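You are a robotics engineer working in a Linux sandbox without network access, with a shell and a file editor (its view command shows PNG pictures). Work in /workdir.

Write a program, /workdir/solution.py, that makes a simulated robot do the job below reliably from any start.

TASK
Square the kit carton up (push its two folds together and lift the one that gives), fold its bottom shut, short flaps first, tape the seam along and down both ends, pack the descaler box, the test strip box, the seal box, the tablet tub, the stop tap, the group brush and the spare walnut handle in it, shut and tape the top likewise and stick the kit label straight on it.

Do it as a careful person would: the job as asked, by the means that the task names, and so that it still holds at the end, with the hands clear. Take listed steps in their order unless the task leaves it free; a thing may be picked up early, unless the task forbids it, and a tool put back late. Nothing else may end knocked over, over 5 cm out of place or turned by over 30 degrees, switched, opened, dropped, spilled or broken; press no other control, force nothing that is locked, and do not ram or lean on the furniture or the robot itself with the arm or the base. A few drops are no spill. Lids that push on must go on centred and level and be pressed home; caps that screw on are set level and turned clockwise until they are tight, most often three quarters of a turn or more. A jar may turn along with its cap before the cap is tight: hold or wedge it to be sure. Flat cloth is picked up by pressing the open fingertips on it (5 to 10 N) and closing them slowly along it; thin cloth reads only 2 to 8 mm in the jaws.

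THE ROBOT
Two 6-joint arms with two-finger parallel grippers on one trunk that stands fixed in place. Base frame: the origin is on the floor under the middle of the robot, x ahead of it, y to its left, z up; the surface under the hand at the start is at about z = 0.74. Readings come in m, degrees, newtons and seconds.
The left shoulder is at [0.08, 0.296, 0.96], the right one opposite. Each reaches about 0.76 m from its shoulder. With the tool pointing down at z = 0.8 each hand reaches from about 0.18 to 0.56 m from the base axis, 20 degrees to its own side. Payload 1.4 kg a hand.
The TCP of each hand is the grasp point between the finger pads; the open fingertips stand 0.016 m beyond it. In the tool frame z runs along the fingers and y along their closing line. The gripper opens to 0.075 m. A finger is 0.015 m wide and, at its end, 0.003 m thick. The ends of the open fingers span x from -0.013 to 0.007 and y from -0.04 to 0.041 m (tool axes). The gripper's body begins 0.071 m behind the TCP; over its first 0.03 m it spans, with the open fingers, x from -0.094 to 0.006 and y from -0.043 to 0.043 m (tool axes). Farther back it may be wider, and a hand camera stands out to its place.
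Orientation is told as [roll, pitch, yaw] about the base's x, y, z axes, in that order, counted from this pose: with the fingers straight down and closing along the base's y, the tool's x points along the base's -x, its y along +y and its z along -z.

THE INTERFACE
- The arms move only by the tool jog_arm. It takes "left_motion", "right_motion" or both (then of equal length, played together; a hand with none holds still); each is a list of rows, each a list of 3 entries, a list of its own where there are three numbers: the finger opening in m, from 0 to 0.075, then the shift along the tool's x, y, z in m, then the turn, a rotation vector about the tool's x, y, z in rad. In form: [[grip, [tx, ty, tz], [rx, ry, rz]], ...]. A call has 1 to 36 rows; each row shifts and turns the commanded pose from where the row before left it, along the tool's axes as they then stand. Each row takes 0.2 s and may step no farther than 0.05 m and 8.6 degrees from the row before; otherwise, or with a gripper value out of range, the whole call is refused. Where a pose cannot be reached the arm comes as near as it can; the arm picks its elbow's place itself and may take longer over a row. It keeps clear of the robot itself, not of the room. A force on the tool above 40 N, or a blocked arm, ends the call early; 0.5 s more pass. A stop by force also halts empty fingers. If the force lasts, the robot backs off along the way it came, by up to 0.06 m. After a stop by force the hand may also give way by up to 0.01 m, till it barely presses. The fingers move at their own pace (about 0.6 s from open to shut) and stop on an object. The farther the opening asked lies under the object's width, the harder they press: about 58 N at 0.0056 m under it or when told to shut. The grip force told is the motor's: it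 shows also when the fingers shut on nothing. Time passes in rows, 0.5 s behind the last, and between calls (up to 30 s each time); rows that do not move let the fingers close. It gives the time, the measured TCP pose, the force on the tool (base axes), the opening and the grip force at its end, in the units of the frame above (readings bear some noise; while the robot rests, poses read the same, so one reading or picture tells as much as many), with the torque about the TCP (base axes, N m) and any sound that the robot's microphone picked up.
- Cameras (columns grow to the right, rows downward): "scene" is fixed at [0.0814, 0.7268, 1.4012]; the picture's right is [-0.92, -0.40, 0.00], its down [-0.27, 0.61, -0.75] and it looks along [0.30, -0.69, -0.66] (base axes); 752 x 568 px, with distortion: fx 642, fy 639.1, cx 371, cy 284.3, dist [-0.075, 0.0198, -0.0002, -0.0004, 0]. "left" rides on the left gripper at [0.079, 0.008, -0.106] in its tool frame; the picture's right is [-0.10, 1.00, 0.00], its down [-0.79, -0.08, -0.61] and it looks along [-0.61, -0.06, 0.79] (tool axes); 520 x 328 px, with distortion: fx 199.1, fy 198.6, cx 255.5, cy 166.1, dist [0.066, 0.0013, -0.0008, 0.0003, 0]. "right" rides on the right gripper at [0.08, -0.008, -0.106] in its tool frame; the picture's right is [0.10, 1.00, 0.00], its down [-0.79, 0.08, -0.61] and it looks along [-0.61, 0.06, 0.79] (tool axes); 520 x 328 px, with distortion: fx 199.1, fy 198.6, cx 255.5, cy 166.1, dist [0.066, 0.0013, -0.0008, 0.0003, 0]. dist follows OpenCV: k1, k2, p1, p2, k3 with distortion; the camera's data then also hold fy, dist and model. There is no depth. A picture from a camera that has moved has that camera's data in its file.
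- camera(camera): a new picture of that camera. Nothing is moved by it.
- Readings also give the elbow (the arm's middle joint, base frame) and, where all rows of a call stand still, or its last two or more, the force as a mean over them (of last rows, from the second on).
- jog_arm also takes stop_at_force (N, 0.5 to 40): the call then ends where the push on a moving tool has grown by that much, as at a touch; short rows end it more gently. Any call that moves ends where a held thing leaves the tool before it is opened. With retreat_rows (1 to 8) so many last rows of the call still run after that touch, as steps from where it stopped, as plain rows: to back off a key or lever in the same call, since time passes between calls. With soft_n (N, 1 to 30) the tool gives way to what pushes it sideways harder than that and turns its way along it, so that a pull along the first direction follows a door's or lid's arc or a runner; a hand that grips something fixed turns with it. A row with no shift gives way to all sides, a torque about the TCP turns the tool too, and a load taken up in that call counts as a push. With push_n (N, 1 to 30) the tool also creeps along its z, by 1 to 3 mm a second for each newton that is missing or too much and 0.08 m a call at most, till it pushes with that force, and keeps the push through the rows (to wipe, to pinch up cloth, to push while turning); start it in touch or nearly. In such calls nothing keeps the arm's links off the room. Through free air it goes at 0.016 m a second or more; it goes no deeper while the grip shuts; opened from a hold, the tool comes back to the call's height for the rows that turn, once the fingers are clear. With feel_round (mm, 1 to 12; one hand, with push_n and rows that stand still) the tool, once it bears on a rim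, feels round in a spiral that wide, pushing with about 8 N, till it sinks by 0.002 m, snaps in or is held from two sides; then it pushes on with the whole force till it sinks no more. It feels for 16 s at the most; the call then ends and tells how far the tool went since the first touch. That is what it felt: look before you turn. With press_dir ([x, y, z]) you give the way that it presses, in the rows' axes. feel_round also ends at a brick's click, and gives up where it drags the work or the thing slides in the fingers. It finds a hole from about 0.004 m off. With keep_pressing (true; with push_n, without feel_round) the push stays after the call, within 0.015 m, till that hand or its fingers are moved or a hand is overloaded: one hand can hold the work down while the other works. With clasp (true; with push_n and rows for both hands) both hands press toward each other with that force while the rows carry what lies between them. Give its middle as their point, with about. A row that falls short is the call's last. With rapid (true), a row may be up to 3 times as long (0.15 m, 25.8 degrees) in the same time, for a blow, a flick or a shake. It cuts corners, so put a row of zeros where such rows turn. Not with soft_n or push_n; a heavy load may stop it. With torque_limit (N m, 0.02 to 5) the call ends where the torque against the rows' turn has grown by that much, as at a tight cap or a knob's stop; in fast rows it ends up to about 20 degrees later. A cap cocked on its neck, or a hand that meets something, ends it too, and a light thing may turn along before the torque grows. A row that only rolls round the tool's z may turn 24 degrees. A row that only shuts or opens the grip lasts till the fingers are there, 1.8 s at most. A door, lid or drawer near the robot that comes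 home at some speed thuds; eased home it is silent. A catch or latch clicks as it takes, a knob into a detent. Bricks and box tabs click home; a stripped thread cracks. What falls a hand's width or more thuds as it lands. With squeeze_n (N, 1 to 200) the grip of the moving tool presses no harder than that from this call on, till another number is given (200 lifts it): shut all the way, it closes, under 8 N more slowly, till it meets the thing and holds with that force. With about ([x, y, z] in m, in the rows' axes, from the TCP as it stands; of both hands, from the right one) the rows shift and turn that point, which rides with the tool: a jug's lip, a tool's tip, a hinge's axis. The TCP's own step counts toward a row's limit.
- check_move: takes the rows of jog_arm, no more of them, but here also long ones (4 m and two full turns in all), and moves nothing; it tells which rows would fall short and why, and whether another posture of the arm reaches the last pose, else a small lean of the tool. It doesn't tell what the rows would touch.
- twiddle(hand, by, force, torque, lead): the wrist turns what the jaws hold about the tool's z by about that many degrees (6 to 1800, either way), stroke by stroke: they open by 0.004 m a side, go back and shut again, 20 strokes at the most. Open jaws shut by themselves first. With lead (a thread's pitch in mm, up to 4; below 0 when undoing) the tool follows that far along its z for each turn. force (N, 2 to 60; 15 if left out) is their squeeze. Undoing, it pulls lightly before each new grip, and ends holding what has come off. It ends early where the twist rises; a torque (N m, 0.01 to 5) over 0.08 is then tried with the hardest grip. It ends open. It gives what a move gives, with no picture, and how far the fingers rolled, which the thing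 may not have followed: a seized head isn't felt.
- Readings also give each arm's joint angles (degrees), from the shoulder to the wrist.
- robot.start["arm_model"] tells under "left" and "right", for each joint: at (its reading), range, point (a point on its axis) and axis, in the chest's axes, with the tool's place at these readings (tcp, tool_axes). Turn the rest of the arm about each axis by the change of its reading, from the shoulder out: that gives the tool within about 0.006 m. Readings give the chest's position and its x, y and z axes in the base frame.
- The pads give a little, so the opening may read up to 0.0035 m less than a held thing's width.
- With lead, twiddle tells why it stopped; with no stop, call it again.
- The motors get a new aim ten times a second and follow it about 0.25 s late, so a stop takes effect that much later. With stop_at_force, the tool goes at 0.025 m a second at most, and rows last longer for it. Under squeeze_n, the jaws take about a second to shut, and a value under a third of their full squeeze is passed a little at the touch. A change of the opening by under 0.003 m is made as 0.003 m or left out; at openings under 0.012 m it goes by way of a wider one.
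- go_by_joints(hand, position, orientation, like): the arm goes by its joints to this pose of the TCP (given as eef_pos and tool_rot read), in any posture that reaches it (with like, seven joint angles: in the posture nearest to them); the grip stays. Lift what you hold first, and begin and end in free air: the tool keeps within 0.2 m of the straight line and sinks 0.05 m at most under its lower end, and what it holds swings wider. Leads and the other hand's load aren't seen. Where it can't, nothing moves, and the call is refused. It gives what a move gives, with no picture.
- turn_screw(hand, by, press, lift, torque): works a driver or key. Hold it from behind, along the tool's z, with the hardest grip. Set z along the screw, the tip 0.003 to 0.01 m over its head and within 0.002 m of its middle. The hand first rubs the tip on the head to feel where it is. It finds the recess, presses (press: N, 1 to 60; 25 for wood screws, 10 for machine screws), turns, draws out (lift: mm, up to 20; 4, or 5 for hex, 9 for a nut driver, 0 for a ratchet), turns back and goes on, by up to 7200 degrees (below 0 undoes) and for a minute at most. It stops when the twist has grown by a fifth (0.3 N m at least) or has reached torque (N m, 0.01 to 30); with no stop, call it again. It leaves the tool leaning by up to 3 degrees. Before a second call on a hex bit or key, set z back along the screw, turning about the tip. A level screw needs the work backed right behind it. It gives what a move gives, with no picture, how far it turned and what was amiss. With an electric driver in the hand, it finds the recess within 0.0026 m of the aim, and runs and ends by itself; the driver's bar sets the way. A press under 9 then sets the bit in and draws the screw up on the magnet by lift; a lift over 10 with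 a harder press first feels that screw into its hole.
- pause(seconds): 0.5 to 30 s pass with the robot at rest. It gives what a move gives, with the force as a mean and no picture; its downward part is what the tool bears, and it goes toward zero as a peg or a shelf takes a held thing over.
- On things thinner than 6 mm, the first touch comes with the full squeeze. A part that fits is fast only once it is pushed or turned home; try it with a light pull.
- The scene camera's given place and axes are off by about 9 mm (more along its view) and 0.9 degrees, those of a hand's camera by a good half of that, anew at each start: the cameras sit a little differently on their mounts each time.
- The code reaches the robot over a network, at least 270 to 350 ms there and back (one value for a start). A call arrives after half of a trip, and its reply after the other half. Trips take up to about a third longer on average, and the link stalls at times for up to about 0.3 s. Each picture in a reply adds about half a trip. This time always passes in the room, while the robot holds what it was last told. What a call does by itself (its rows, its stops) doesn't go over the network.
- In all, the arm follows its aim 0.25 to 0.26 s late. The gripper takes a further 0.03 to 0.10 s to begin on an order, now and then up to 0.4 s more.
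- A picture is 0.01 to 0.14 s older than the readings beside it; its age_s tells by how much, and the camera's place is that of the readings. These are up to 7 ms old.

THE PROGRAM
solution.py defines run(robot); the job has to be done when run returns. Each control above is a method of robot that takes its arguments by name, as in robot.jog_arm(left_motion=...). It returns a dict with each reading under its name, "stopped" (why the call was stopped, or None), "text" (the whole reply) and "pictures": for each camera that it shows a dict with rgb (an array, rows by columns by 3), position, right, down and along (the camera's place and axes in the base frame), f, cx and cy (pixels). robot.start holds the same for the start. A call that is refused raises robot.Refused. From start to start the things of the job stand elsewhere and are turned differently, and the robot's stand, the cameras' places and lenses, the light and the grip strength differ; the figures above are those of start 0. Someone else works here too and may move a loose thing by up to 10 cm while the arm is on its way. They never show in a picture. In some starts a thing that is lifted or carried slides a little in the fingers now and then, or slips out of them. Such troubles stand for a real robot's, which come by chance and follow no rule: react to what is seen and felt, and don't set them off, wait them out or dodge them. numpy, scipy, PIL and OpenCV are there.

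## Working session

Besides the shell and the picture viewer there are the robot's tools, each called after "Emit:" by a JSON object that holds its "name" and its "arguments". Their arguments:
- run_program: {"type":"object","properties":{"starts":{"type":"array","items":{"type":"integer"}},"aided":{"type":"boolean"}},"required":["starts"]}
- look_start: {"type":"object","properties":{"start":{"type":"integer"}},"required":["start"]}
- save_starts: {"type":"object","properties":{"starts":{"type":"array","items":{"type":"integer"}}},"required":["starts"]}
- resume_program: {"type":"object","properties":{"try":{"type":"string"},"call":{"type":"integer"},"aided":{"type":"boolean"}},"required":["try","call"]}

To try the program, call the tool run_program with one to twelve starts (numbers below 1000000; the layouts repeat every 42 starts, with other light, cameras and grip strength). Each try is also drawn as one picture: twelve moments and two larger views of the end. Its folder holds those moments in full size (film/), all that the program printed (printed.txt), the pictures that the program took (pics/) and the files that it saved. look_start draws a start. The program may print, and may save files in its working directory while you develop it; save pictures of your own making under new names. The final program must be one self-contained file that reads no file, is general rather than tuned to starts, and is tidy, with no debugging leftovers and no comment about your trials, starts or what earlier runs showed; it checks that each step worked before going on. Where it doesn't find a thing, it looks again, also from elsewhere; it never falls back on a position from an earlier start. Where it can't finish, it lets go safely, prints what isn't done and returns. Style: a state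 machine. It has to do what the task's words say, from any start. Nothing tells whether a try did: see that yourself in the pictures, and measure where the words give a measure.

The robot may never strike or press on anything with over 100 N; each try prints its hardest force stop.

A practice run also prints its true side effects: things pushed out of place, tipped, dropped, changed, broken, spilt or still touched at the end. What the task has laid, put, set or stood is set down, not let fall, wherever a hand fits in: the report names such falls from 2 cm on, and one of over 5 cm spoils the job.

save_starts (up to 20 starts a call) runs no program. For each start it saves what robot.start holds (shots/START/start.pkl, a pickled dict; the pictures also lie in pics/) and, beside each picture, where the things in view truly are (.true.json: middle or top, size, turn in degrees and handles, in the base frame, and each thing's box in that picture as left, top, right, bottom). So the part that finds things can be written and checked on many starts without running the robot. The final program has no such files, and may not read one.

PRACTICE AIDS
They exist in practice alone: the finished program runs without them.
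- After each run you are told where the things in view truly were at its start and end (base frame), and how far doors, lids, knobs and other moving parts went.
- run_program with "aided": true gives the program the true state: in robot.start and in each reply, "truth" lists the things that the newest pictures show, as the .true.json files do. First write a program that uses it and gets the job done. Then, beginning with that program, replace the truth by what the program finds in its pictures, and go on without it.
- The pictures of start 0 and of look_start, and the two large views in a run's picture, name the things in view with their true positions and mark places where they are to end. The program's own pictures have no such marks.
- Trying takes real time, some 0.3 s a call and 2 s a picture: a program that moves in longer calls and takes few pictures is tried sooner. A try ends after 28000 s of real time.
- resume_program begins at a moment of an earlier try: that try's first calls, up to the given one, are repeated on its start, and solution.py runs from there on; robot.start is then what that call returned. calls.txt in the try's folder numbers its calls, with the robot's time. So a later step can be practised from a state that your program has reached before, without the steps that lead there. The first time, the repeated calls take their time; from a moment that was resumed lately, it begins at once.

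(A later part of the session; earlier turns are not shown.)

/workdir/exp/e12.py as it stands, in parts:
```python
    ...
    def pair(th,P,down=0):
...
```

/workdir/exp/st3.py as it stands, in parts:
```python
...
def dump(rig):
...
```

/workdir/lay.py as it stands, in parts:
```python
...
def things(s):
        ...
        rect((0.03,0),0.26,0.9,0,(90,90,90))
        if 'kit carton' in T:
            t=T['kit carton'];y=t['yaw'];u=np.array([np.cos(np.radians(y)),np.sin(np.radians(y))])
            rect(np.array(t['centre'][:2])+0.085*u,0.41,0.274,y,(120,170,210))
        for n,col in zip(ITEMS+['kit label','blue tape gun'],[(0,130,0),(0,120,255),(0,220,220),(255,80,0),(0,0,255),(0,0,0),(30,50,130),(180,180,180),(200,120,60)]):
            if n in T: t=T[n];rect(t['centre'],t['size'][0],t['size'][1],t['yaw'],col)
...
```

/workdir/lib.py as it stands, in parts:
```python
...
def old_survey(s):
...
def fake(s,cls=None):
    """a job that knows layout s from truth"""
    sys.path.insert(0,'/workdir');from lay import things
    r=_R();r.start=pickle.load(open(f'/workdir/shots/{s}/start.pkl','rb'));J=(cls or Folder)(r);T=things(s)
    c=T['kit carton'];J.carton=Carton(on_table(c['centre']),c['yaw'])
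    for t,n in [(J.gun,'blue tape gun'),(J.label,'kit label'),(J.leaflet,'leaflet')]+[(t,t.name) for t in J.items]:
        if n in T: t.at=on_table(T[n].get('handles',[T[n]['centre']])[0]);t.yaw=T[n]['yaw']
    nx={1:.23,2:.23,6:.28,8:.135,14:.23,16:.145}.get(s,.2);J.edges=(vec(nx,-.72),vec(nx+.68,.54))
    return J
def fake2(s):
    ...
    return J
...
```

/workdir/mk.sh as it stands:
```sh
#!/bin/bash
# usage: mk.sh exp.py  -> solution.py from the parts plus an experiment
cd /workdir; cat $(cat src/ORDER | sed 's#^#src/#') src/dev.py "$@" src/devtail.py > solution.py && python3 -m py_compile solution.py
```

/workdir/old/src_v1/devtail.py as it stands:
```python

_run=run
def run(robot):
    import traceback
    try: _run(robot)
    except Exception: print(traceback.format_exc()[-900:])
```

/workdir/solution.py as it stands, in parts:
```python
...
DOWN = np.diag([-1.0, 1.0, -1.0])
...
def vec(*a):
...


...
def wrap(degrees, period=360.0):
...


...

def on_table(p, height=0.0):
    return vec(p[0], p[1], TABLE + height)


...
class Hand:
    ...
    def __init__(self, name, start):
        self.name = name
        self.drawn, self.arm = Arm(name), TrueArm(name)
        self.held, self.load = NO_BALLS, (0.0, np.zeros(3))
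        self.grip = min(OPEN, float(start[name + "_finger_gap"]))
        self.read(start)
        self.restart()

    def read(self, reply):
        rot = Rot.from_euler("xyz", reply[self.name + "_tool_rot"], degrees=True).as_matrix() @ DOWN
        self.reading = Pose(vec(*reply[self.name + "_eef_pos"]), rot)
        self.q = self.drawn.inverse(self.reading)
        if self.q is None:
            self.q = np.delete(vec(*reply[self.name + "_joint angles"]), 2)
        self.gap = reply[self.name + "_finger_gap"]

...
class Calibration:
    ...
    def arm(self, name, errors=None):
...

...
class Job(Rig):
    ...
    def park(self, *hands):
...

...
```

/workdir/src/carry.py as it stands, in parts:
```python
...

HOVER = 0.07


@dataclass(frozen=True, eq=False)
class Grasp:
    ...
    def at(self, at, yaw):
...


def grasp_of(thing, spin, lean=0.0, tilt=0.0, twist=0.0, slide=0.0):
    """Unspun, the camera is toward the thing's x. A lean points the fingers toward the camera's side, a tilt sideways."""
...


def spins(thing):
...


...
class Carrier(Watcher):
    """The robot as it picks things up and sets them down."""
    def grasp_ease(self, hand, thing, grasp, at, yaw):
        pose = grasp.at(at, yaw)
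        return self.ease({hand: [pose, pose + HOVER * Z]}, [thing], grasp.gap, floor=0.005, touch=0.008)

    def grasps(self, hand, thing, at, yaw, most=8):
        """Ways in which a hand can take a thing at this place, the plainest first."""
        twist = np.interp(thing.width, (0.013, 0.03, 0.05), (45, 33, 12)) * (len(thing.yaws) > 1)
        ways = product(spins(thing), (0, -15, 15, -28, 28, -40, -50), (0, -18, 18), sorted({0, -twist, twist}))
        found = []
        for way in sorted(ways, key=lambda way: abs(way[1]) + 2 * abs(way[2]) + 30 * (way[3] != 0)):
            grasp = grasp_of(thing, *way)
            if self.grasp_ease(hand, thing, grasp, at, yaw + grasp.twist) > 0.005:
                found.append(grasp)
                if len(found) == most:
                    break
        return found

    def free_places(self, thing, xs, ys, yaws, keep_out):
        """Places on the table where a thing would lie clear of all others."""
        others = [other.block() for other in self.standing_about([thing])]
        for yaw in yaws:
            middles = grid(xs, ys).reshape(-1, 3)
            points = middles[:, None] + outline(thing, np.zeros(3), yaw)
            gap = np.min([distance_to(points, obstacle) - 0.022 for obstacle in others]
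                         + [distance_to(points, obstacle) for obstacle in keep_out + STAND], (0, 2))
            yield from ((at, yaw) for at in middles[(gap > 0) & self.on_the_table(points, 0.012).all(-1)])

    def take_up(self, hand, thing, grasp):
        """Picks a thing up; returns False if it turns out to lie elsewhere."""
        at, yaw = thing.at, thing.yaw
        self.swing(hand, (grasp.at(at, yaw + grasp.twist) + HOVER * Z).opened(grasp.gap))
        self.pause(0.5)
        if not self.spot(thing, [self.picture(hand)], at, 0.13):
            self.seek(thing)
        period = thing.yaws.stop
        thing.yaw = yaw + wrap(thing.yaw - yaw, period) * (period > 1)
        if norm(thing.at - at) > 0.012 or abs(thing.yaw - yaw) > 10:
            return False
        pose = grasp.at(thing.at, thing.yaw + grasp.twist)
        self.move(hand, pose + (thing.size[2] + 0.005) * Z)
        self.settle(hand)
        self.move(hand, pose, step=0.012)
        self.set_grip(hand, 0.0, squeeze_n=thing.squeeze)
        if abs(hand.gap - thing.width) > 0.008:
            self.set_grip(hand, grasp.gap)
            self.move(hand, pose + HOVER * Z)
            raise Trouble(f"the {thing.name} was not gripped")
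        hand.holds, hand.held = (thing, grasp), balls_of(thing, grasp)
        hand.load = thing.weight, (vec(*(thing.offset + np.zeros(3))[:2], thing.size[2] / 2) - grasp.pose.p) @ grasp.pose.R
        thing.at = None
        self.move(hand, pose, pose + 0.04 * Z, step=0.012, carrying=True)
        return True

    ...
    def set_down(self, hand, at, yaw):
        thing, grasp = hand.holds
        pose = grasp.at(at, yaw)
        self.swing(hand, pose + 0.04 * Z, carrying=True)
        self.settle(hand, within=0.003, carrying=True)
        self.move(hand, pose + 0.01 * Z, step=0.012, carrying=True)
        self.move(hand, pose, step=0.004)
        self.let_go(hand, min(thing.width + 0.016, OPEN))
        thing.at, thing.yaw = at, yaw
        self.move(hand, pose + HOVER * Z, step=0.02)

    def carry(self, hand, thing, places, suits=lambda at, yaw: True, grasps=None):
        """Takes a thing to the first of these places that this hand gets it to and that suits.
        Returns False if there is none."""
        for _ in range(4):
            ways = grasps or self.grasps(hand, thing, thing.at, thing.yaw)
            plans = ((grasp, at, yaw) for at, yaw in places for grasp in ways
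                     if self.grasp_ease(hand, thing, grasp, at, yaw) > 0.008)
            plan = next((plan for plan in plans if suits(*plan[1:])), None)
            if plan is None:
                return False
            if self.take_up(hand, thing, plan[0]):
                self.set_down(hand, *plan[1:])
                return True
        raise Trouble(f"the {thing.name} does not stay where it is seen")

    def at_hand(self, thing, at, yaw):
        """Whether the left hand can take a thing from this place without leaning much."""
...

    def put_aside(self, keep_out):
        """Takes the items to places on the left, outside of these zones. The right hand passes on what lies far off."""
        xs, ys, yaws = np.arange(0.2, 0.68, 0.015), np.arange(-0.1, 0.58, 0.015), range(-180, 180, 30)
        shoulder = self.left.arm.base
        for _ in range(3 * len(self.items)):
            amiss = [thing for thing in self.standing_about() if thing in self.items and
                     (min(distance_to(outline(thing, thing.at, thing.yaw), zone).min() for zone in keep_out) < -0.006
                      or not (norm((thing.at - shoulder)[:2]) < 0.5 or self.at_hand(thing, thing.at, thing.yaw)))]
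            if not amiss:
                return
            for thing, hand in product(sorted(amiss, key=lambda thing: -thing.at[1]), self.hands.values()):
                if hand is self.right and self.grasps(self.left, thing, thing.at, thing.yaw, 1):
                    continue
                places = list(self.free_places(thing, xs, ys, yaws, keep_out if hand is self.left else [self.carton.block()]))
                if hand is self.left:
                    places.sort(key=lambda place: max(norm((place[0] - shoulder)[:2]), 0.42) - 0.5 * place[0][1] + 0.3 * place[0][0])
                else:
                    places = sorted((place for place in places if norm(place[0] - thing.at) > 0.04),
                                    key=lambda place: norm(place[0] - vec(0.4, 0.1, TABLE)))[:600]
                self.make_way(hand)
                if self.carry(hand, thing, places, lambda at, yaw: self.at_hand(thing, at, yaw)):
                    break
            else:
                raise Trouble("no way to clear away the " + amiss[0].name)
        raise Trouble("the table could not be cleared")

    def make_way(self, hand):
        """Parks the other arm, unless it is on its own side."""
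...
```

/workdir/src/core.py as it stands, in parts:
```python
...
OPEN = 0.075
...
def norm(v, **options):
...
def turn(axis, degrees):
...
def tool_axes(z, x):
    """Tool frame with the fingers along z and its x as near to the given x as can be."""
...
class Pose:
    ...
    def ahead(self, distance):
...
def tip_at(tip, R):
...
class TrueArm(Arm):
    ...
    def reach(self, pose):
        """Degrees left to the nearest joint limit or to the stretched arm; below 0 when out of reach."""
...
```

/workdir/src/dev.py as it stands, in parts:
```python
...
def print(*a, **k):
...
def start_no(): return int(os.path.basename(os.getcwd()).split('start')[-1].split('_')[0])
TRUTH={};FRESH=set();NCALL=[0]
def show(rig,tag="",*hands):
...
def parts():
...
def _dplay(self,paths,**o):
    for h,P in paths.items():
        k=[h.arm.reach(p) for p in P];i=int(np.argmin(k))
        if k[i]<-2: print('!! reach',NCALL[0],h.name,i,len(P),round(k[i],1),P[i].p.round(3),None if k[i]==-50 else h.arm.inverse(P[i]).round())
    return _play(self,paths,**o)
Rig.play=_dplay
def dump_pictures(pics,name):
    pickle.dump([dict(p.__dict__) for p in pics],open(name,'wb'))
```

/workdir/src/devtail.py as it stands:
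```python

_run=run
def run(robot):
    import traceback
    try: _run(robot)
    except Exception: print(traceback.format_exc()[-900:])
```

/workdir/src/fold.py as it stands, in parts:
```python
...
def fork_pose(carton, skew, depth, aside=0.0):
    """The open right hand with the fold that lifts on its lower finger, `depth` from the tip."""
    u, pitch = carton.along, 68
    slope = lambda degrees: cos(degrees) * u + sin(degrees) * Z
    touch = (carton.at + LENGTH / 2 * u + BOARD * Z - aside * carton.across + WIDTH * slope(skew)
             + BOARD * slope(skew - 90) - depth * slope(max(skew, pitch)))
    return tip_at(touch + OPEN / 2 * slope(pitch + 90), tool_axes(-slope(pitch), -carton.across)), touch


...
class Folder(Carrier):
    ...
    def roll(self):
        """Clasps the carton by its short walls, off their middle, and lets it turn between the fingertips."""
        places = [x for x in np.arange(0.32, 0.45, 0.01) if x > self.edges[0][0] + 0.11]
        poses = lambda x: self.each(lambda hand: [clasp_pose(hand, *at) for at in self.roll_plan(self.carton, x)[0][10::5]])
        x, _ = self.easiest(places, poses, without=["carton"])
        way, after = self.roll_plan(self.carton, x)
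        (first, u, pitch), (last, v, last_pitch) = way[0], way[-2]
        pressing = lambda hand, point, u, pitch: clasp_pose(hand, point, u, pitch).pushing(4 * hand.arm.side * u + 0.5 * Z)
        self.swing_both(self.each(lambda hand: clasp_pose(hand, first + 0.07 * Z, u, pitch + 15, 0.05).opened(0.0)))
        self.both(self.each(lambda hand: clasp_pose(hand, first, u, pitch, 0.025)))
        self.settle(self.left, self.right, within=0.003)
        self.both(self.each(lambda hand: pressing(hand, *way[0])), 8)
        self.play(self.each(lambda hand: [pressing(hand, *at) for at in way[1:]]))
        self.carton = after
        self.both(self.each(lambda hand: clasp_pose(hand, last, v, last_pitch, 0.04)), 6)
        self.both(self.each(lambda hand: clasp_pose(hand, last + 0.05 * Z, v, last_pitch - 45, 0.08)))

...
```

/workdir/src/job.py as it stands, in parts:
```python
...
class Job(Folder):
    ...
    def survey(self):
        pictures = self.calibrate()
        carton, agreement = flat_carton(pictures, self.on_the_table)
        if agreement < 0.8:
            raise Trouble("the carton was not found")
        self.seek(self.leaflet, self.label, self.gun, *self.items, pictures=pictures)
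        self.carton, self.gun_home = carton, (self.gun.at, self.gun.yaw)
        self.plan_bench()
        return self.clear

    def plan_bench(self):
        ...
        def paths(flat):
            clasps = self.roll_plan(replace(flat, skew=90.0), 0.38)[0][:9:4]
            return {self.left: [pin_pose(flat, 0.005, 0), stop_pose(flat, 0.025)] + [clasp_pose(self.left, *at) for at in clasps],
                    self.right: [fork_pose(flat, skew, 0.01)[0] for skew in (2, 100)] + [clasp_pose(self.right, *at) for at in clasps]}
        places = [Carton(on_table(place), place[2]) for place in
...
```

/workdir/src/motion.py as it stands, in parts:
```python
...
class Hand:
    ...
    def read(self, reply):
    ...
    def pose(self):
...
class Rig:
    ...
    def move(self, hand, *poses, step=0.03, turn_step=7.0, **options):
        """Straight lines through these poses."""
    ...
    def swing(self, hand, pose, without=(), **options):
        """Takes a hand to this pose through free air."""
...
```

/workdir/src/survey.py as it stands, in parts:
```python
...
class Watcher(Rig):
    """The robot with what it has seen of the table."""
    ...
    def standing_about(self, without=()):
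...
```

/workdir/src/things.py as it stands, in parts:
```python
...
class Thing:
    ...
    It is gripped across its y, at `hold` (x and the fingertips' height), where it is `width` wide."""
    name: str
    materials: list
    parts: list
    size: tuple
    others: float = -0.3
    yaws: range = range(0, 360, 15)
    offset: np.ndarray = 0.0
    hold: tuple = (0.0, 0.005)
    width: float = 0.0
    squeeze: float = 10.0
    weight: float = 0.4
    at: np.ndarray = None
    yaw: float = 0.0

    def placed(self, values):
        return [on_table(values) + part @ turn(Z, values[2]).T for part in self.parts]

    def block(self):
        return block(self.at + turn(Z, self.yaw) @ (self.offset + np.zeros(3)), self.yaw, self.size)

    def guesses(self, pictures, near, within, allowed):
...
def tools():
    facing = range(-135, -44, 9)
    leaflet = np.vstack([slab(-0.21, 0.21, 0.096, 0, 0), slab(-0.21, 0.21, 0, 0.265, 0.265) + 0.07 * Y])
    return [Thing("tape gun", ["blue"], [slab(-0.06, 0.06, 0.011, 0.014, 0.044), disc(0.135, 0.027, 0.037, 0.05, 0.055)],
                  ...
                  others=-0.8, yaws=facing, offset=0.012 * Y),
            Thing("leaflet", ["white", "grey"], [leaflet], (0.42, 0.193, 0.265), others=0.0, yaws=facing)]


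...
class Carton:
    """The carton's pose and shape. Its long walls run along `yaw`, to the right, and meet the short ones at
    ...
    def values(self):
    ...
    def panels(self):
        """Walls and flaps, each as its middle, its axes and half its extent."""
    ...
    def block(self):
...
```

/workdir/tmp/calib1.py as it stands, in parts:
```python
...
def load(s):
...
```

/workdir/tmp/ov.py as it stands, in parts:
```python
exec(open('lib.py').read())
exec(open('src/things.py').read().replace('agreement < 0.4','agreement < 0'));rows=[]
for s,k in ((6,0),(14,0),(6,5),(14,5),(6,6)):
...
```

View /workdir/tmp/a.png

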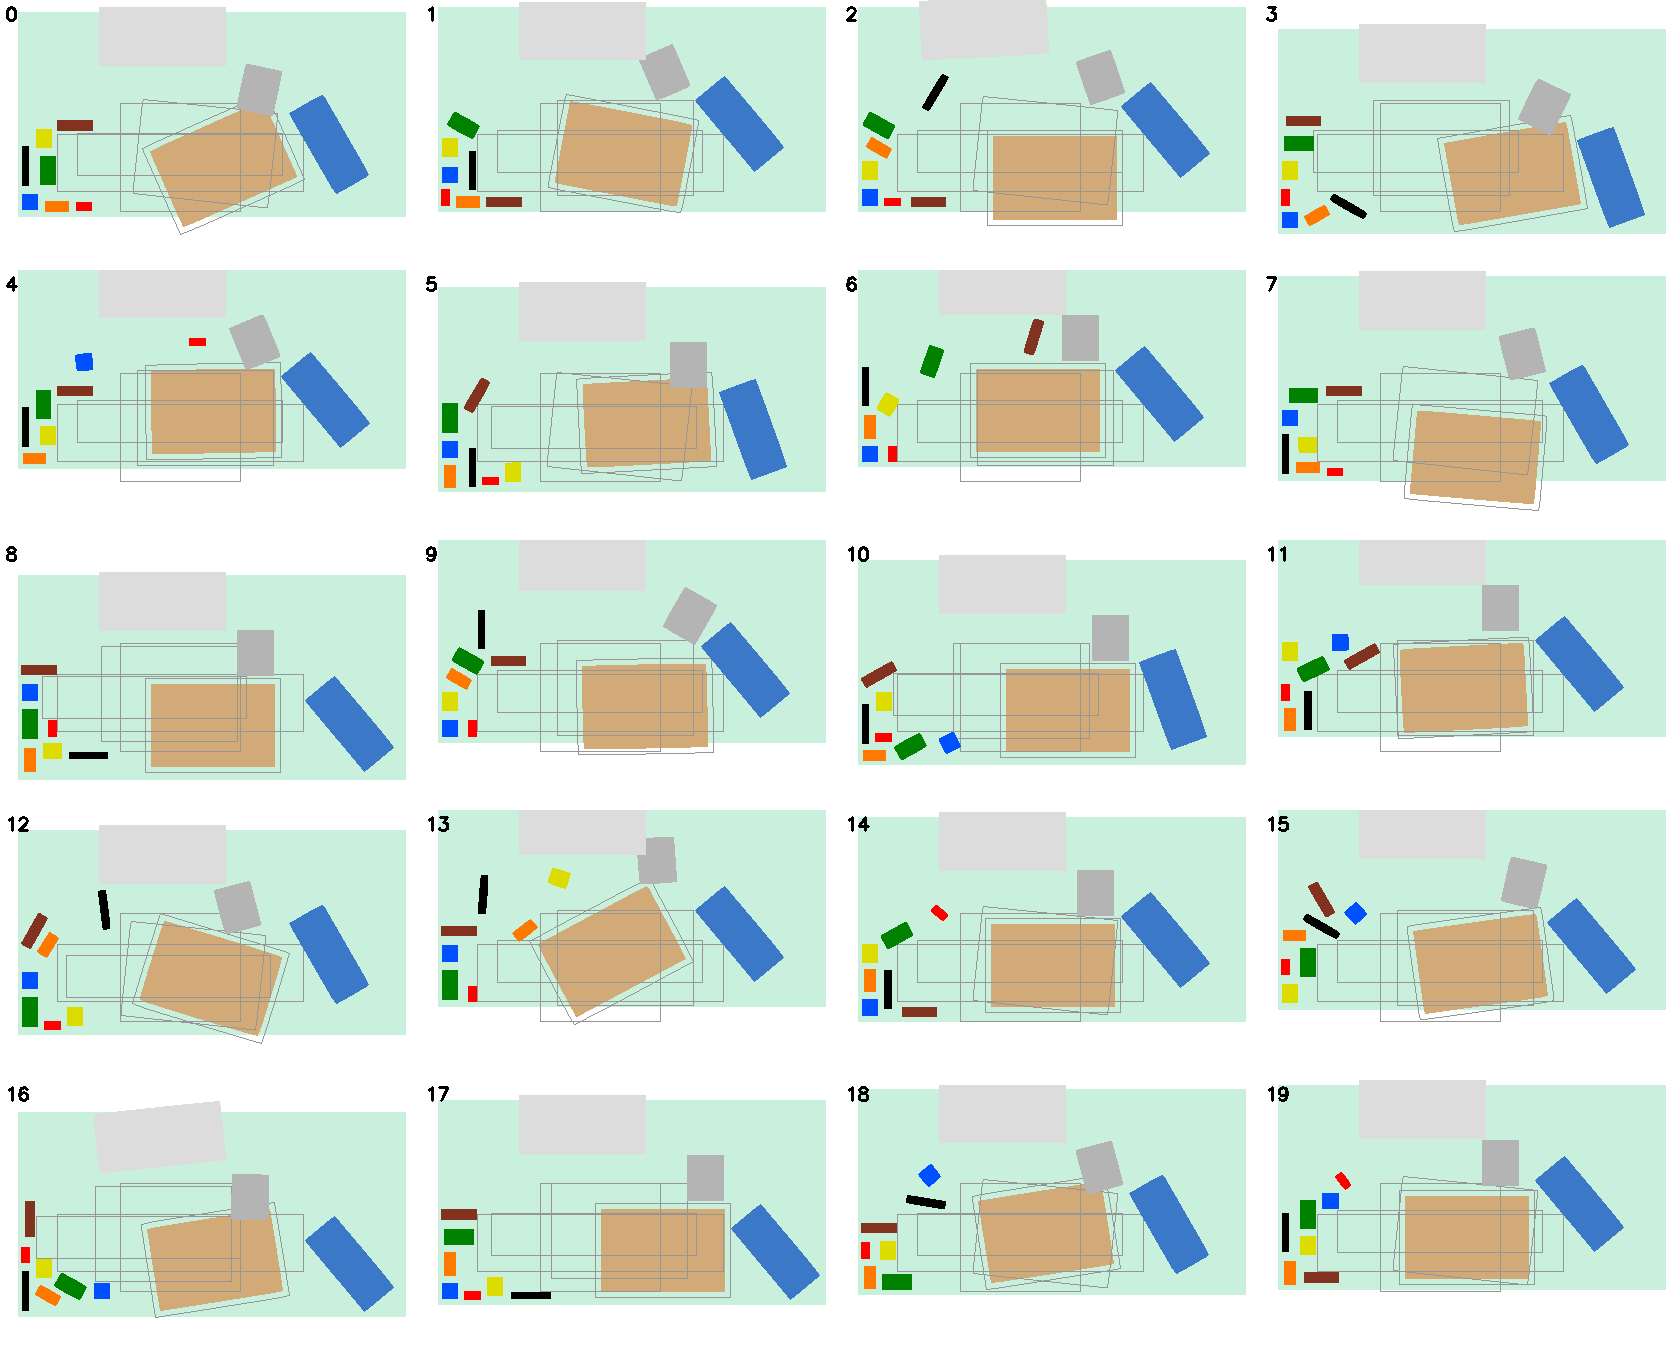

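```bash
cd /workdir && python3 - <<'E'
s=open('src/things.py').read()
s=s.replace('''        return block(self.at + turn(Z, self.yaw) @ (self.offset + np.zeros(3)), self.yaw, self.size)
''','''        middle, axes, half = block(self.at + turn(Z, self.yaw) @ (self.offset + np.zeros(3)), self.yaw, self.size)
        return middle, axes @ turn(X, -self.leaning), half
''')
s=s.replace("    hold: tuple = (0.0, 0.005)\n","    leaning: float = 0.0\n    hold: tuple = (0.0, 0.005)\n")
s=s.replace('''[leaflet], (0.42, 0.193, 0.265), others=0.0, yaws=facing)]''','''[leaflet], (0.42, 0.17, 0.36), others=0.0, yaws=facing, leaning=25.0)]''')
open('src/things.py','w').write(s)
E
cat > tmp/r4.py <<'E'
exec(open('lib.py').read())
for s,k in ((4,4),(6,6),(13,2)):
    J=fake2(s);t=J.items[k]
    for o in J.items:
        if o is not t: o.at=None
    print(s,t.at,t.yaw,J.label.at,J.leaflet.at)
    for h in (J.left,J.right):
        tw=np.interp(t.width,(0.013,0.03,0.05),(45,33,12))
        r=sorted(((round(J.grasp_ease(h,t,g:=grasp_of(t,*w),t.at,t.yaw+g.twist)*1000),round(h.arm.reach(g.at(t.at,t.yaw+g.twist))),round(h.arm.reach(g.at(t.at,t.yaw+g.twist)+HOVER*Z)),w) for w in product((0,180),(0,15,-15,28,-28,40,-40,-50,-60),(0,18,-18,28,-28),(0,int(tw),-int(tw)))),reverse=True)
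        print('  ',h.name,r[:4])
P,T=old_survey(14);print(T['leaflet'])
E
python3 tmp/r4.py
```

```text
4 [ 0.694 -0.059  0.74 ] 89.0 [ 0.681 -0.254  0.74 ] [0.871 0.06  0.74 ]
   left [(-109, -44, -44, (180, 40, 18, 38)), (-113, -45, -45, (180, 40, 28, 38)), (-125, -50, -50, (180, 40, 28, 0)), (-125, -50, -50, (180, 40, 28, -38))]
   right [(3, 8, 1, (0, -50, -28, 38)), (2, 23, 21, (180, -50, 18, -38)), (2, 1, 1, (180, 40, 28, 38)), (2, 1, 1, (0, 28, -28, 0))]
6 [ 0.71  -0.046  0.74 ] -17.0 [ 0.695 -0.2    0.74 ] [0.88 0.06 0.74]
   left [(-68, -27, -27, (0, 40, -28, 33)), (-112, -45, -45, (0, 40, 18, -33)), (-116, -46, -46, (0, 40, 28, -33)), (-125, -50, -6, (180, -60, 28, 33))]
   right [(0, 8, 2, (180, -50, -18, 0)), (-2, 21, 20, (180, -50, -28, 0)), (-6, -1, -3, (180, -60, -28, -33)), (-21, 19, 19, (180, -60, -28, 33))]
13 [0.706 0.136 0.74 ] -108.0 [ 0.753 -0.19   0.74 ] [0.88 0.06 0.74]
   left [(16, 7, 7, (180, 28, -28, -12)), (14, 19, 16, (0, -50, 28, -12)), (3, 1, 1, (180, 40, -28, -12)), (-4, 10, -2, (0, -40, 28, -12))]
   right [(-125, -50, -50, (180, 40, 28, 12)), (-125, -50, -50, (180, 40, 28, 0)), (-125, -50, -50, (180, 40, 28, -12)), (-125, -50, -50, (180, 40, 18, 12))]
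{'name': 'leaflet', 'centre': [0.829, 0.06, 0.873], 'size': [0.42, 0.193, 0.265], 'yaw': -90.0, 'tilt': 0, 'foot_top_z': [0.74, 1.005]}
```

```bash
cd /workdir && python3 - <<'E'
s=open('src/carry.py').read()
s=s.replace("HOVER = 0.07\n\n\n",'''def hovering(pose, share=1.0):
    return pose.ahead(-0.04 * share) + 0.035 * share * Z


''')
s=s.replace("[pose, pose + HOVER * Z]}, [thing], grasp.gap, floor=0.005","[pose, hovering(pose)]}, [thing], grasp.gap, floor=0.0")
s=s.replace("(grasp.at(at, yaw + grasp.twist) + HOVER * Z).opened","hovering(grasp.at(at, yaw + grasp.twist)).opened").replace("pose + HOVER * Z","hovering(pose)")
s=s.replace("self.move(hand, pose + (thing.size[2] + 0.005) * Z)","self.move(hand, hovering(pose, 0.6))").replace("self.move(hand, pose, pose + 0.04 * Z, step=0.012, carrying=True)","self.move(hand, pose, hovering(pose, 0.6), step=0.012, carrying=True)")
s=s.replace("self.swing(hand, pose + 0.04 * Z, carrying=True)","self.swing(hand, hovering(pose, 0.6), carrying=True)")
a=s.index("        ways = product(spins");b=s.index("    def free_places")
s=s[:a]+'''        ways = product(spins(thing), (0, -15, 15, -28, 28, -36, 36, -43, 42, -50), (0, -18, 18, -28, 28), sorted({0, -twist, twist}))
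        rated = []
        for way in sorted(ways, key=lambda way: abs(way[1]) + 2 * abs(way[2]) + 30 * (way[3] != 0)):
            grasp = grasp_of(thing, *way)
            rated.append((min(self.grasp_ease(hand, thing, grasp, at, yaw + grasp.twist), 0.008), grasp))
            if sum(ease == 0.008 for ease, _ in rated) == most:
                break
        return [grasp for ease, grasp in sorted(rated, key=lambda pair: -pair[0])[:most] if ease > 0]

'''+s[b:]
s=s.replace('''            plans = ((grasp, at, yaw) for at, yaw in places for grasp in ways
                     if self.grasp_ease(hand, thing, grasp, at, yaw) > 0.008)''','''            needs = [min(0.008, self.grasp_ease(hand, thing, grasp, thing.at, thing.yaw + grasp.twist) - 0.001) for grasp in ways]
            plans = ((grasp, at, yaw) for at, yaw in places for grasp, need in zip(ways, needs)
                     if self.grasp_ease(hand, thing, grasp, at, yaw) > need)''')
s=s.replace('''                if hand is self.right and self.grasps(self.left, thing, thing.at, thing.yaw, 1):
                    continue
''','')
s=s.replace('''                self.make_way(hand)
                if self.carry(hand, thing, places, lambda at, yaw: self.at_hand(thing, at, yaw)):''','''                if self.carry(hand, thing, places, lambda at, yaw: self.at_hand(thing, at, yaw)):''')
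s=s.replace('''        at, yaw = thing.at, thing.yaw
        self.swing(hand, hov''','''        at, yaw = thing.at, thing.yaw
        self.make_way(hand)
        self.swing(hand, hov''')
s=s.replace('''                    places = sorted((place for place in places if norm(place[0] - thing.at) > 0.04),''','''                    places = sorted((place for place in places if place[0][1] > thing.at[1] + 0.04),''')
open('src/carry.py','w').write(s)
E
timeout 550 python3 tmp/r3.py
```

```text
0 [  0.43   0.   -96.  ]  rgun ltub lbru lstr ldes ltap lsea lhan 6s
1 [  0.44   0.   -90.  ]  rgun ltap lstr ltub lsea ldes/ lbru lhan*/ 6s
2 [  0.44   0.   -96.  ]  rgun ltub lsea ltap lstr ldes lhan/ 5s
3 [  0.44   0.08 -90.  ]  rgun ltub ltap* lstr lsea ldes lbru/ lhan/ 6s
4 [  0.44   0.   -90.  ]  rgun lstr lbru lsea* ldes lhan rtap*/ ltap 6s
5 [  0.42   0.02 -96.  ]  rgun lstr ltub lbru ldes ltap lsea rhan/ lhan 7s
6 [  0.44   0.   -90.  ]  rgun ltub lstr lsea lbru ltap/ rhan/ lhan 6s
7 [  0.44   0.   -96.  ]  rgun lbru lstr lsea ltub ldes ltap lhan 6s
8 [  0.42   0.12 -90.  ]  rgun lstr ldes lsea/ ltub ltap lbru lhan/ 6s
9 [  0.44   0.   -90.  ]  rgun ltub lsea lstr ltap ldes lhan lbru* 6s
10 [  0.43   0.08 -90.  ]  rgun lstr lbru ltap ldes lsea rhan/ lhan 6s
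11 [  0.44   0.   -90.  ]  rgun lstr ltap lbru lsea lhan/ 4s
12 [  0.39   0.04 -96.  ]  rgun ldes ltap ltub lsea lhan/ 4s
13 [  0.44   0.   -90.  ]  rgun ldes ltub ltap/ lsea*/ lhan 4s
14 [  0.44   0.   -96.  ]  rgun ltub lstr lsea ldes/ lbru/ lhan*/ 5s
15 [  0.44   0.   -90.  ]  rgun lsea ltap ldes lstr lbru* lhan/ 5s
16 [  0.42   0.14 -90.  ]  rgun lbru lstr lsea ldes ltap* ltub lhan/ 6s
17 [  0.43   0.02 -90.  ]  rgun ltub lstr ltap/ ldes lsea lbru/ rhan lhan 7s
18 [  0.43   0.   -96.  ]  rgun lstr ltap ldes lsea lhan 4s
19 [  0.44   0.   -96.  ]  rgun lstr lbru* lsea ldes ltub lhan*/ 5s
```

```bash
cd /workdir && python3 - <<'E'
s=open('src/dev.py').read()
s=s[:s.index('def dump_pictures')]
s=s.replace("if k[i]<-2: print","if k[i]<-4: print")
s+='''def dump_pictures(pics,name):
    pickle.dump([dict(p.__dict__) for p in pics],open(name,'wb'))
import types as _t
_M=sys.modules['sol']=_t.ModuleType('sol')
for _n,_c in list(globals().items()):
    if isinstance(_c,type) and _c.__module__==__name__: _c.__module__='sol';setattr(_M,_n,_c)
TN={'tape gun':'blue tape gun','label':'kit label'}
def thing_err(t):
    g=TRUTH.get(TN.get(t.name,t.name))
    if not g or t.at is None: return '?'
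    e=(t.at-vec(*(g.get('handles') or [g['centre']])[0]))[:2]*1000
    return f"{e[0]:.0f},{e[1]:.0f},{wrap(t.yaw-g['yaw'],180)*(len(t.yaws)>1):.0f}"+(f" TILT{g['tilt']}" if g['tilt']>8 else '')
def carton_err(c):
    W=np.array([p[0] for p in c.panels()[::3]]);E=[]
    for n in ('kit carton','kit carton left wall','kit carton right wall','kit carton back wall'):
        if n in FRESH: d=W-TRUTH[n]['centre'];E.append(d[norm(d).argmin()]*1000)
    return f"{c.values.round(3)} err {np.mean(E,0).round().astype(int)} max {norm(E).max():.0f}" if E else f'{c.values} ?'
def _wrap(cls,name,after):
    f=getattr(cls,name)
    def g(self,*a,**k):
        r=f(self,*a,**k);after(self,r,*a,**k);return r
    g.__name__=name;setattr(cls,name,g)
_fitted=Carton.fitted;LASTFIT=[]
def _dfit(self,pictures,**free):
    r=_fitted(self,pictures,**free);LASTFIT[:]=[pictures,r[1]];return r
Carton.fitted=_dfit
_see=Watcher.see_carton
def _dsee(self,*e,**free):
    ex=e or (self.carton,)
    try: return _see(self,*e,**free)
    finally:
        print(f"{NCALL[0]} SEE q{LASTFIT[1]:.2f} n{len(LASTFIT[0])}",carton_err(self.carton),parts())
        pickle.dump(dict(pics=[dict(p.__dict__) for p in LASTFIT[0]],expected=[c.__dict__ for c in ex],got=self.carton.__dict__,free=free,truth={n:TRUTH[n] for n in FRESH}),open(f'see_{NCALL[0]}.pkl','wb'))
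Watcher.see_carton=_dsee
def _spot(self,r,t,pics,*a):
    if len(pics)==1 or not r:
        print(f"{NCALL[0]} spot {t.name[-10:]} {r} q{t.agreement:.2f} {thing_err(t)}")
        if len(pics)==1: pickle.dump(dict(pics=[dict(p.__dict__) for p in pics],name=t.name,truth={n:TRUTH[n] for n in FRESH}),open(f'spot_{NCALL[0]}.pkl','wb'))
_wrap(Watcher,'spot',_spot)
_wrap(Carrier,'take_up',lambda s,r,h,t,g:print(f"{NCALL[0]} took {r} {h.name[0]} z{g.pose.R[:,2].round(1)} tw{g.twist:.0f} gap{h.gap*1000:.0f}"))
_sd=Carrier.set_down
def _dsd(self,h,*a):
    t=h.holds[0];_sd(self,h,*a);print(f"{NCALL[0]} set {t.at[:2].round(2)} {thing_err(t)}",self.heard.strip());self.heard=''
Carrier.set_down=_dsd
for _n in 'slide break_open push_square roll steer fold_short bend_long press_long'.split():
    _wrap(Folder,_n,lambda s,r,*a,_n=_n,**k:show(s,_n))
def snapshot(job,state):
    d={k:v for k,v in job.__dict__.items() if k not in('robot','reply')}
    pickle.dump((d,state,NCALL[0],dict(TRUTH)),open(f'state_{NCALL[0]}_{state}.pkl','wb'))
def drive(robot,stop=None,resume=None,first=None):
    job=Job(robot);state=job.survey
    if resume:
        d,name,NCALL[0],T=pickle.load(open(resume,'rb'));TRUTH.update(T);job.__dict__.update(d);state=getattr(job,first or name)
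    while state:
        print(f"== {NCALL[0]} {job.reply['time_s']:.0f}s {state.__name__}");snapshot(job,state.__name__)
        if state.__name__==stop: break
        was=state.__name__;state=state()
        if was=='survey': print('edges',job.edges,'bench',job.bench.values[:3],carton_err(job.carton),[thing_err(t) for t in job.standing_about()])
    return job
'''
open('src/dev.py','w').write(s)
E
cat > exp/g1.py <<'E'
def run(robot):
    global FARTHEST
    FARTHEST={1:150,2:142,6:134,8:126,14:146,16:138}.get(start_no(),150)
    drive(robot)
E
cat > dry.py <<'E'
"""dry.py START [v]: runs solution.py against a stub robot that moves as told and sees what it expects"""
import sys,pickle,os,json,numpy as np
from lay import things
s=int(sys.argv[1]);st=pickle.load(open(f'shots/{s}/start.pkl','rb'));T=things(s)
src=open('solution.py').read();os.makedirs(f'tmp/dry_start{s}',exist_ok=True);os.chdir(f'tmp/dry_start{s}')
import types;M=types.ModuleType('solx');sys.modules['solx']=M;S=M.__dict__;exec(src,S);Rot=S['Rot'];DOWN=S['DOWN'];on_table=S['on_table'];vec=S['vec']
class Stub:
    Refused=RuntimeError
    def __init__(s): s.start=s.st=dict(st,stopped=None,truth=list(T.values()));s.n=0;s.rows=0;s.pics=0
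    def jog_arm(s,**k):
        st=s.st=dict(s.st);s.n+=1;s.rows+=max(len(k.get(h+'_motion',[])) for h in S['HANDS'])
        for h in S['HANDS']:
            p=np.array(st[h+'_eef_pos']);R=Rot.from_euler('xyz',st[h+'_tool_rot'],degrees=True).as_matrix()@DOWN
            for g,t,r in k.get(h+'_motion',[]): p=p+R@t;R=R@Rot.from_rotvec(r).as_matrix();st[h+'_finger_gap']=max(g,W[0])
            st[h+'_eef_pos']=p;st[h+'_tool_rot']=Rot.from_matrix(R@DOWN).as_euler('xyz',degrees=True)
        return st
    def pause(s,**k): return s.st
    def camera(s,camera): s.pics+=1;return s.st
W=[0.003]
def find(t,*a):
    t.agreement=1;W[0]=t.width
    if t.at is None:
        g=T.get(S['TN'].get(t.name,t.name));nx=edge()
        if g: t.at,t.yaw=on_table(g.get('handles',[g['centre']])[0]),g['yaw']
        else: t.at,t.yaw={'tape gun':(on_table((nx+.12,min(T['kit carton']['centre'][1]-.43,-.42))),0),'leaflet':(on_table((nx+.6,.06)),-90)}.get(t.name,(on_table((nx+.1,.47)),0))
    return True
edge=lambda:{1:.23,2:.23,6:.28,8:.135,14:.23,16:.145}.get(s,min(T['kit label']['centre'][0]-.41,.28))
def fitted(c,p,**k): S['LASTFIT'][:]=[[],1];W[0]=0.003;return c,1.0
S['Thing'].find=find;S['Carton'].fitted=fitted
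S['flat_carton']=lambda *a:(S['Carton'](on_table(T['kit carton']['centre']),T['kit carton']['yaw']),1)
def cal(j): j.edges=(vec(edge(),-.75),vec(edge()+.68,.54));j.park(j.left,j.right);return [0,0]
S['Watcher'].calibrate=cal;S['Watcher'].picture=lambda j,h=None:(setattr(r,'pics',r.pics+1),types.SimpleNamespace())[1];S['DRY']=True
if os.path.exists('/workdir/dry_more.py'): exec(open('/workdir/dry_more.py').read())
r=Stub();S['run'](r);S['_log'].flush()
L=open('log.txt').read().split('\n');print(s,r.n,'calls',r.rows,'rows',r.pics,'pics');print('\n'.join(l[:200] for l in L if len(sys.argv)>2 or '!!' in l or 'Error' in l or 'File' in l or 'Trouble' in l))
E
./mk.sh exp/g1.py && for s in 14 6 8 16; do timeout 250 python3 dry.py $s; done
```

```text
cat: plan.py: No such file or directory
cat: motion.py: No such file or directory
cat: camera.py: No such file or directory
cat: things.py: No such file or directory
cat: survey.py: No such file or directory
cat: carry.py: No such file or directory
cat: fold.py: No such file or directory
cat: job.py: No such file or directory
```

```bash
cd /workdir && tr ' ' '\n' < src/ORDER > tmp/o && mv tmp/o src/ORDER && ./mk.sh exp/g1.py && for s in 14 6 8 16; do timeout 250 python3 dry.py $s; done
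```

```text
14 184 calls 1081 rows 27 pics
!! reach 165 right 5 6 -8.7 [ 0.406 -0.067  1.06 ] [28. 41. 29. 97. 76.  6.]
6 197 calls 1087 rows 28 pics
!! reach 179 right 5 6 -11.6 [ 0.427 -0.09   1.06 ] [ 24.  44.  22. 100.  76.   7.]
!! reach 189 left 6 7 -50.0 [0.469 0.056 1.059] None
!! reach 190 left 0 5 -50.0 [0.469 0.056 1.047] None
8 197 calls 1162 rows 28 pics
!! reach 145 right 9 12 -50.0 [0.42  0.114 0.88 ] None
!! reach 147 right 0 11 -50.0 [0.42  0.116 0.878] None
!! reach 153 left 18 19 -4.8 [0.382 0.31  0.902] [-30.  55.  88.  93.  23.  -8.]
!! reach 158 left 5 6 -6.3 [0.443 0.177 0.916] [-7. 56. 82. 94. 21. 74.]
!! reach 158 right 5 6 -6.3 [ 0.443 -0.177  0.916] [-7. 56. 82. 94. 21. 74.]
!! reach 179 right 5 6 -8.7 [ 0.406 -0.067  1.06 ] [28. 41. 29. 97. 76.  6.]
16 197 calls 1122 rows 28 pics
!! reach 145 right 4 12 -50.0 [0.42  0.105 0.902] None
!! reach 147 right 0 11 -50.0 [0.42  0.136 0.878] None
!! reach 153 left 18 19 -9.9 [0.382 0.33  0.902] [-32.  58.  84.  98.  25. -11.]
!! reach 155 left 0 3 -5.6 [0.382 0.322 0.879] [-31.  60.  85.  94.  23. -15.]
!! reach 157 right 7 22 -4.3 [ 0.405 -0.05   0.928] [ 13.  30. 129. -28.  23. 122.]
!! reach 158 left 5 6 -6.3 [0.443 0.177 0.916] [-7. 56. 82. 94. 21. 74.]
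!! reach 158 right 5 6 -6.3 [ 0.443 -0.177  0.916] [-7. 56. 82. 94. 21. 74.]
!! reach 179 right 5 6 -8.7 [ 0.406 -0.067  1.06 ] [28. 41. 29. 97. 76.  6.]
```

```bash
cd /workdir && python3 - <<'E'
s=open('src/fold.py').read()
s=s.replace('''    return tip_at(touch + OPEN / 2 * slope(pitch + 90), tool_axes(-slope(pitch), -carton.across)), touch''',
'''    fingers = np.interp(skew, (60, 125), (0, 0.4)) * carton.across - slope(pitch)
    return tip_at(touch + OPEN / 2 * slope(pitch + 90), tool_axes(fingers, -carton.across)), touch''')
s=s.replace("last + 0.05 * Z, v, last_pitch - 45, 0.08","last + 0.02 * Z, v, last_pitch - 45, 0.08")
open('src/fold.py','w').write(s)
s=open('src/job.py').read()
s=s.replace("for skew in (2, 100)]","for skew in (2, 136)]")
open('src/job.py','w').write(s)
E
./mk.sh exp/g1.py && for s in 16; do timeout 250 python3 dry.py $s; done
```

```text
16 197 calls 1122 rows 28 pics
!! reach 153 left 18 19 -9.9 [0.382 0.33  0.902] [-32.  58.  84.  98.  25. -11.]
!! reach 155 left 0 3 -5.6 [0.382 0.322 0.879] [-31.  60.  85.  94.  23. -15.]
!! reach 157 right 7 22 -4.3 [ 0.405 -0.05   0.928] [ 13.  30. 129. -28.  23. 122.]
!! reach 158 left 5 6 -6.3 [0.443 0.177 0.916] [-7. 56. 82. 94. 21. 74.]
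!! reach 158 right 5 6 -6.3 [ 0.443 -0.177  0.916] [-7. 56. 82. 94. 21. 74.]
!! reach 179 right 5 6 -8.7 [ 0.406 -0.067  1.06 ] [28. 41. 29. 97. 76.  6.]
```

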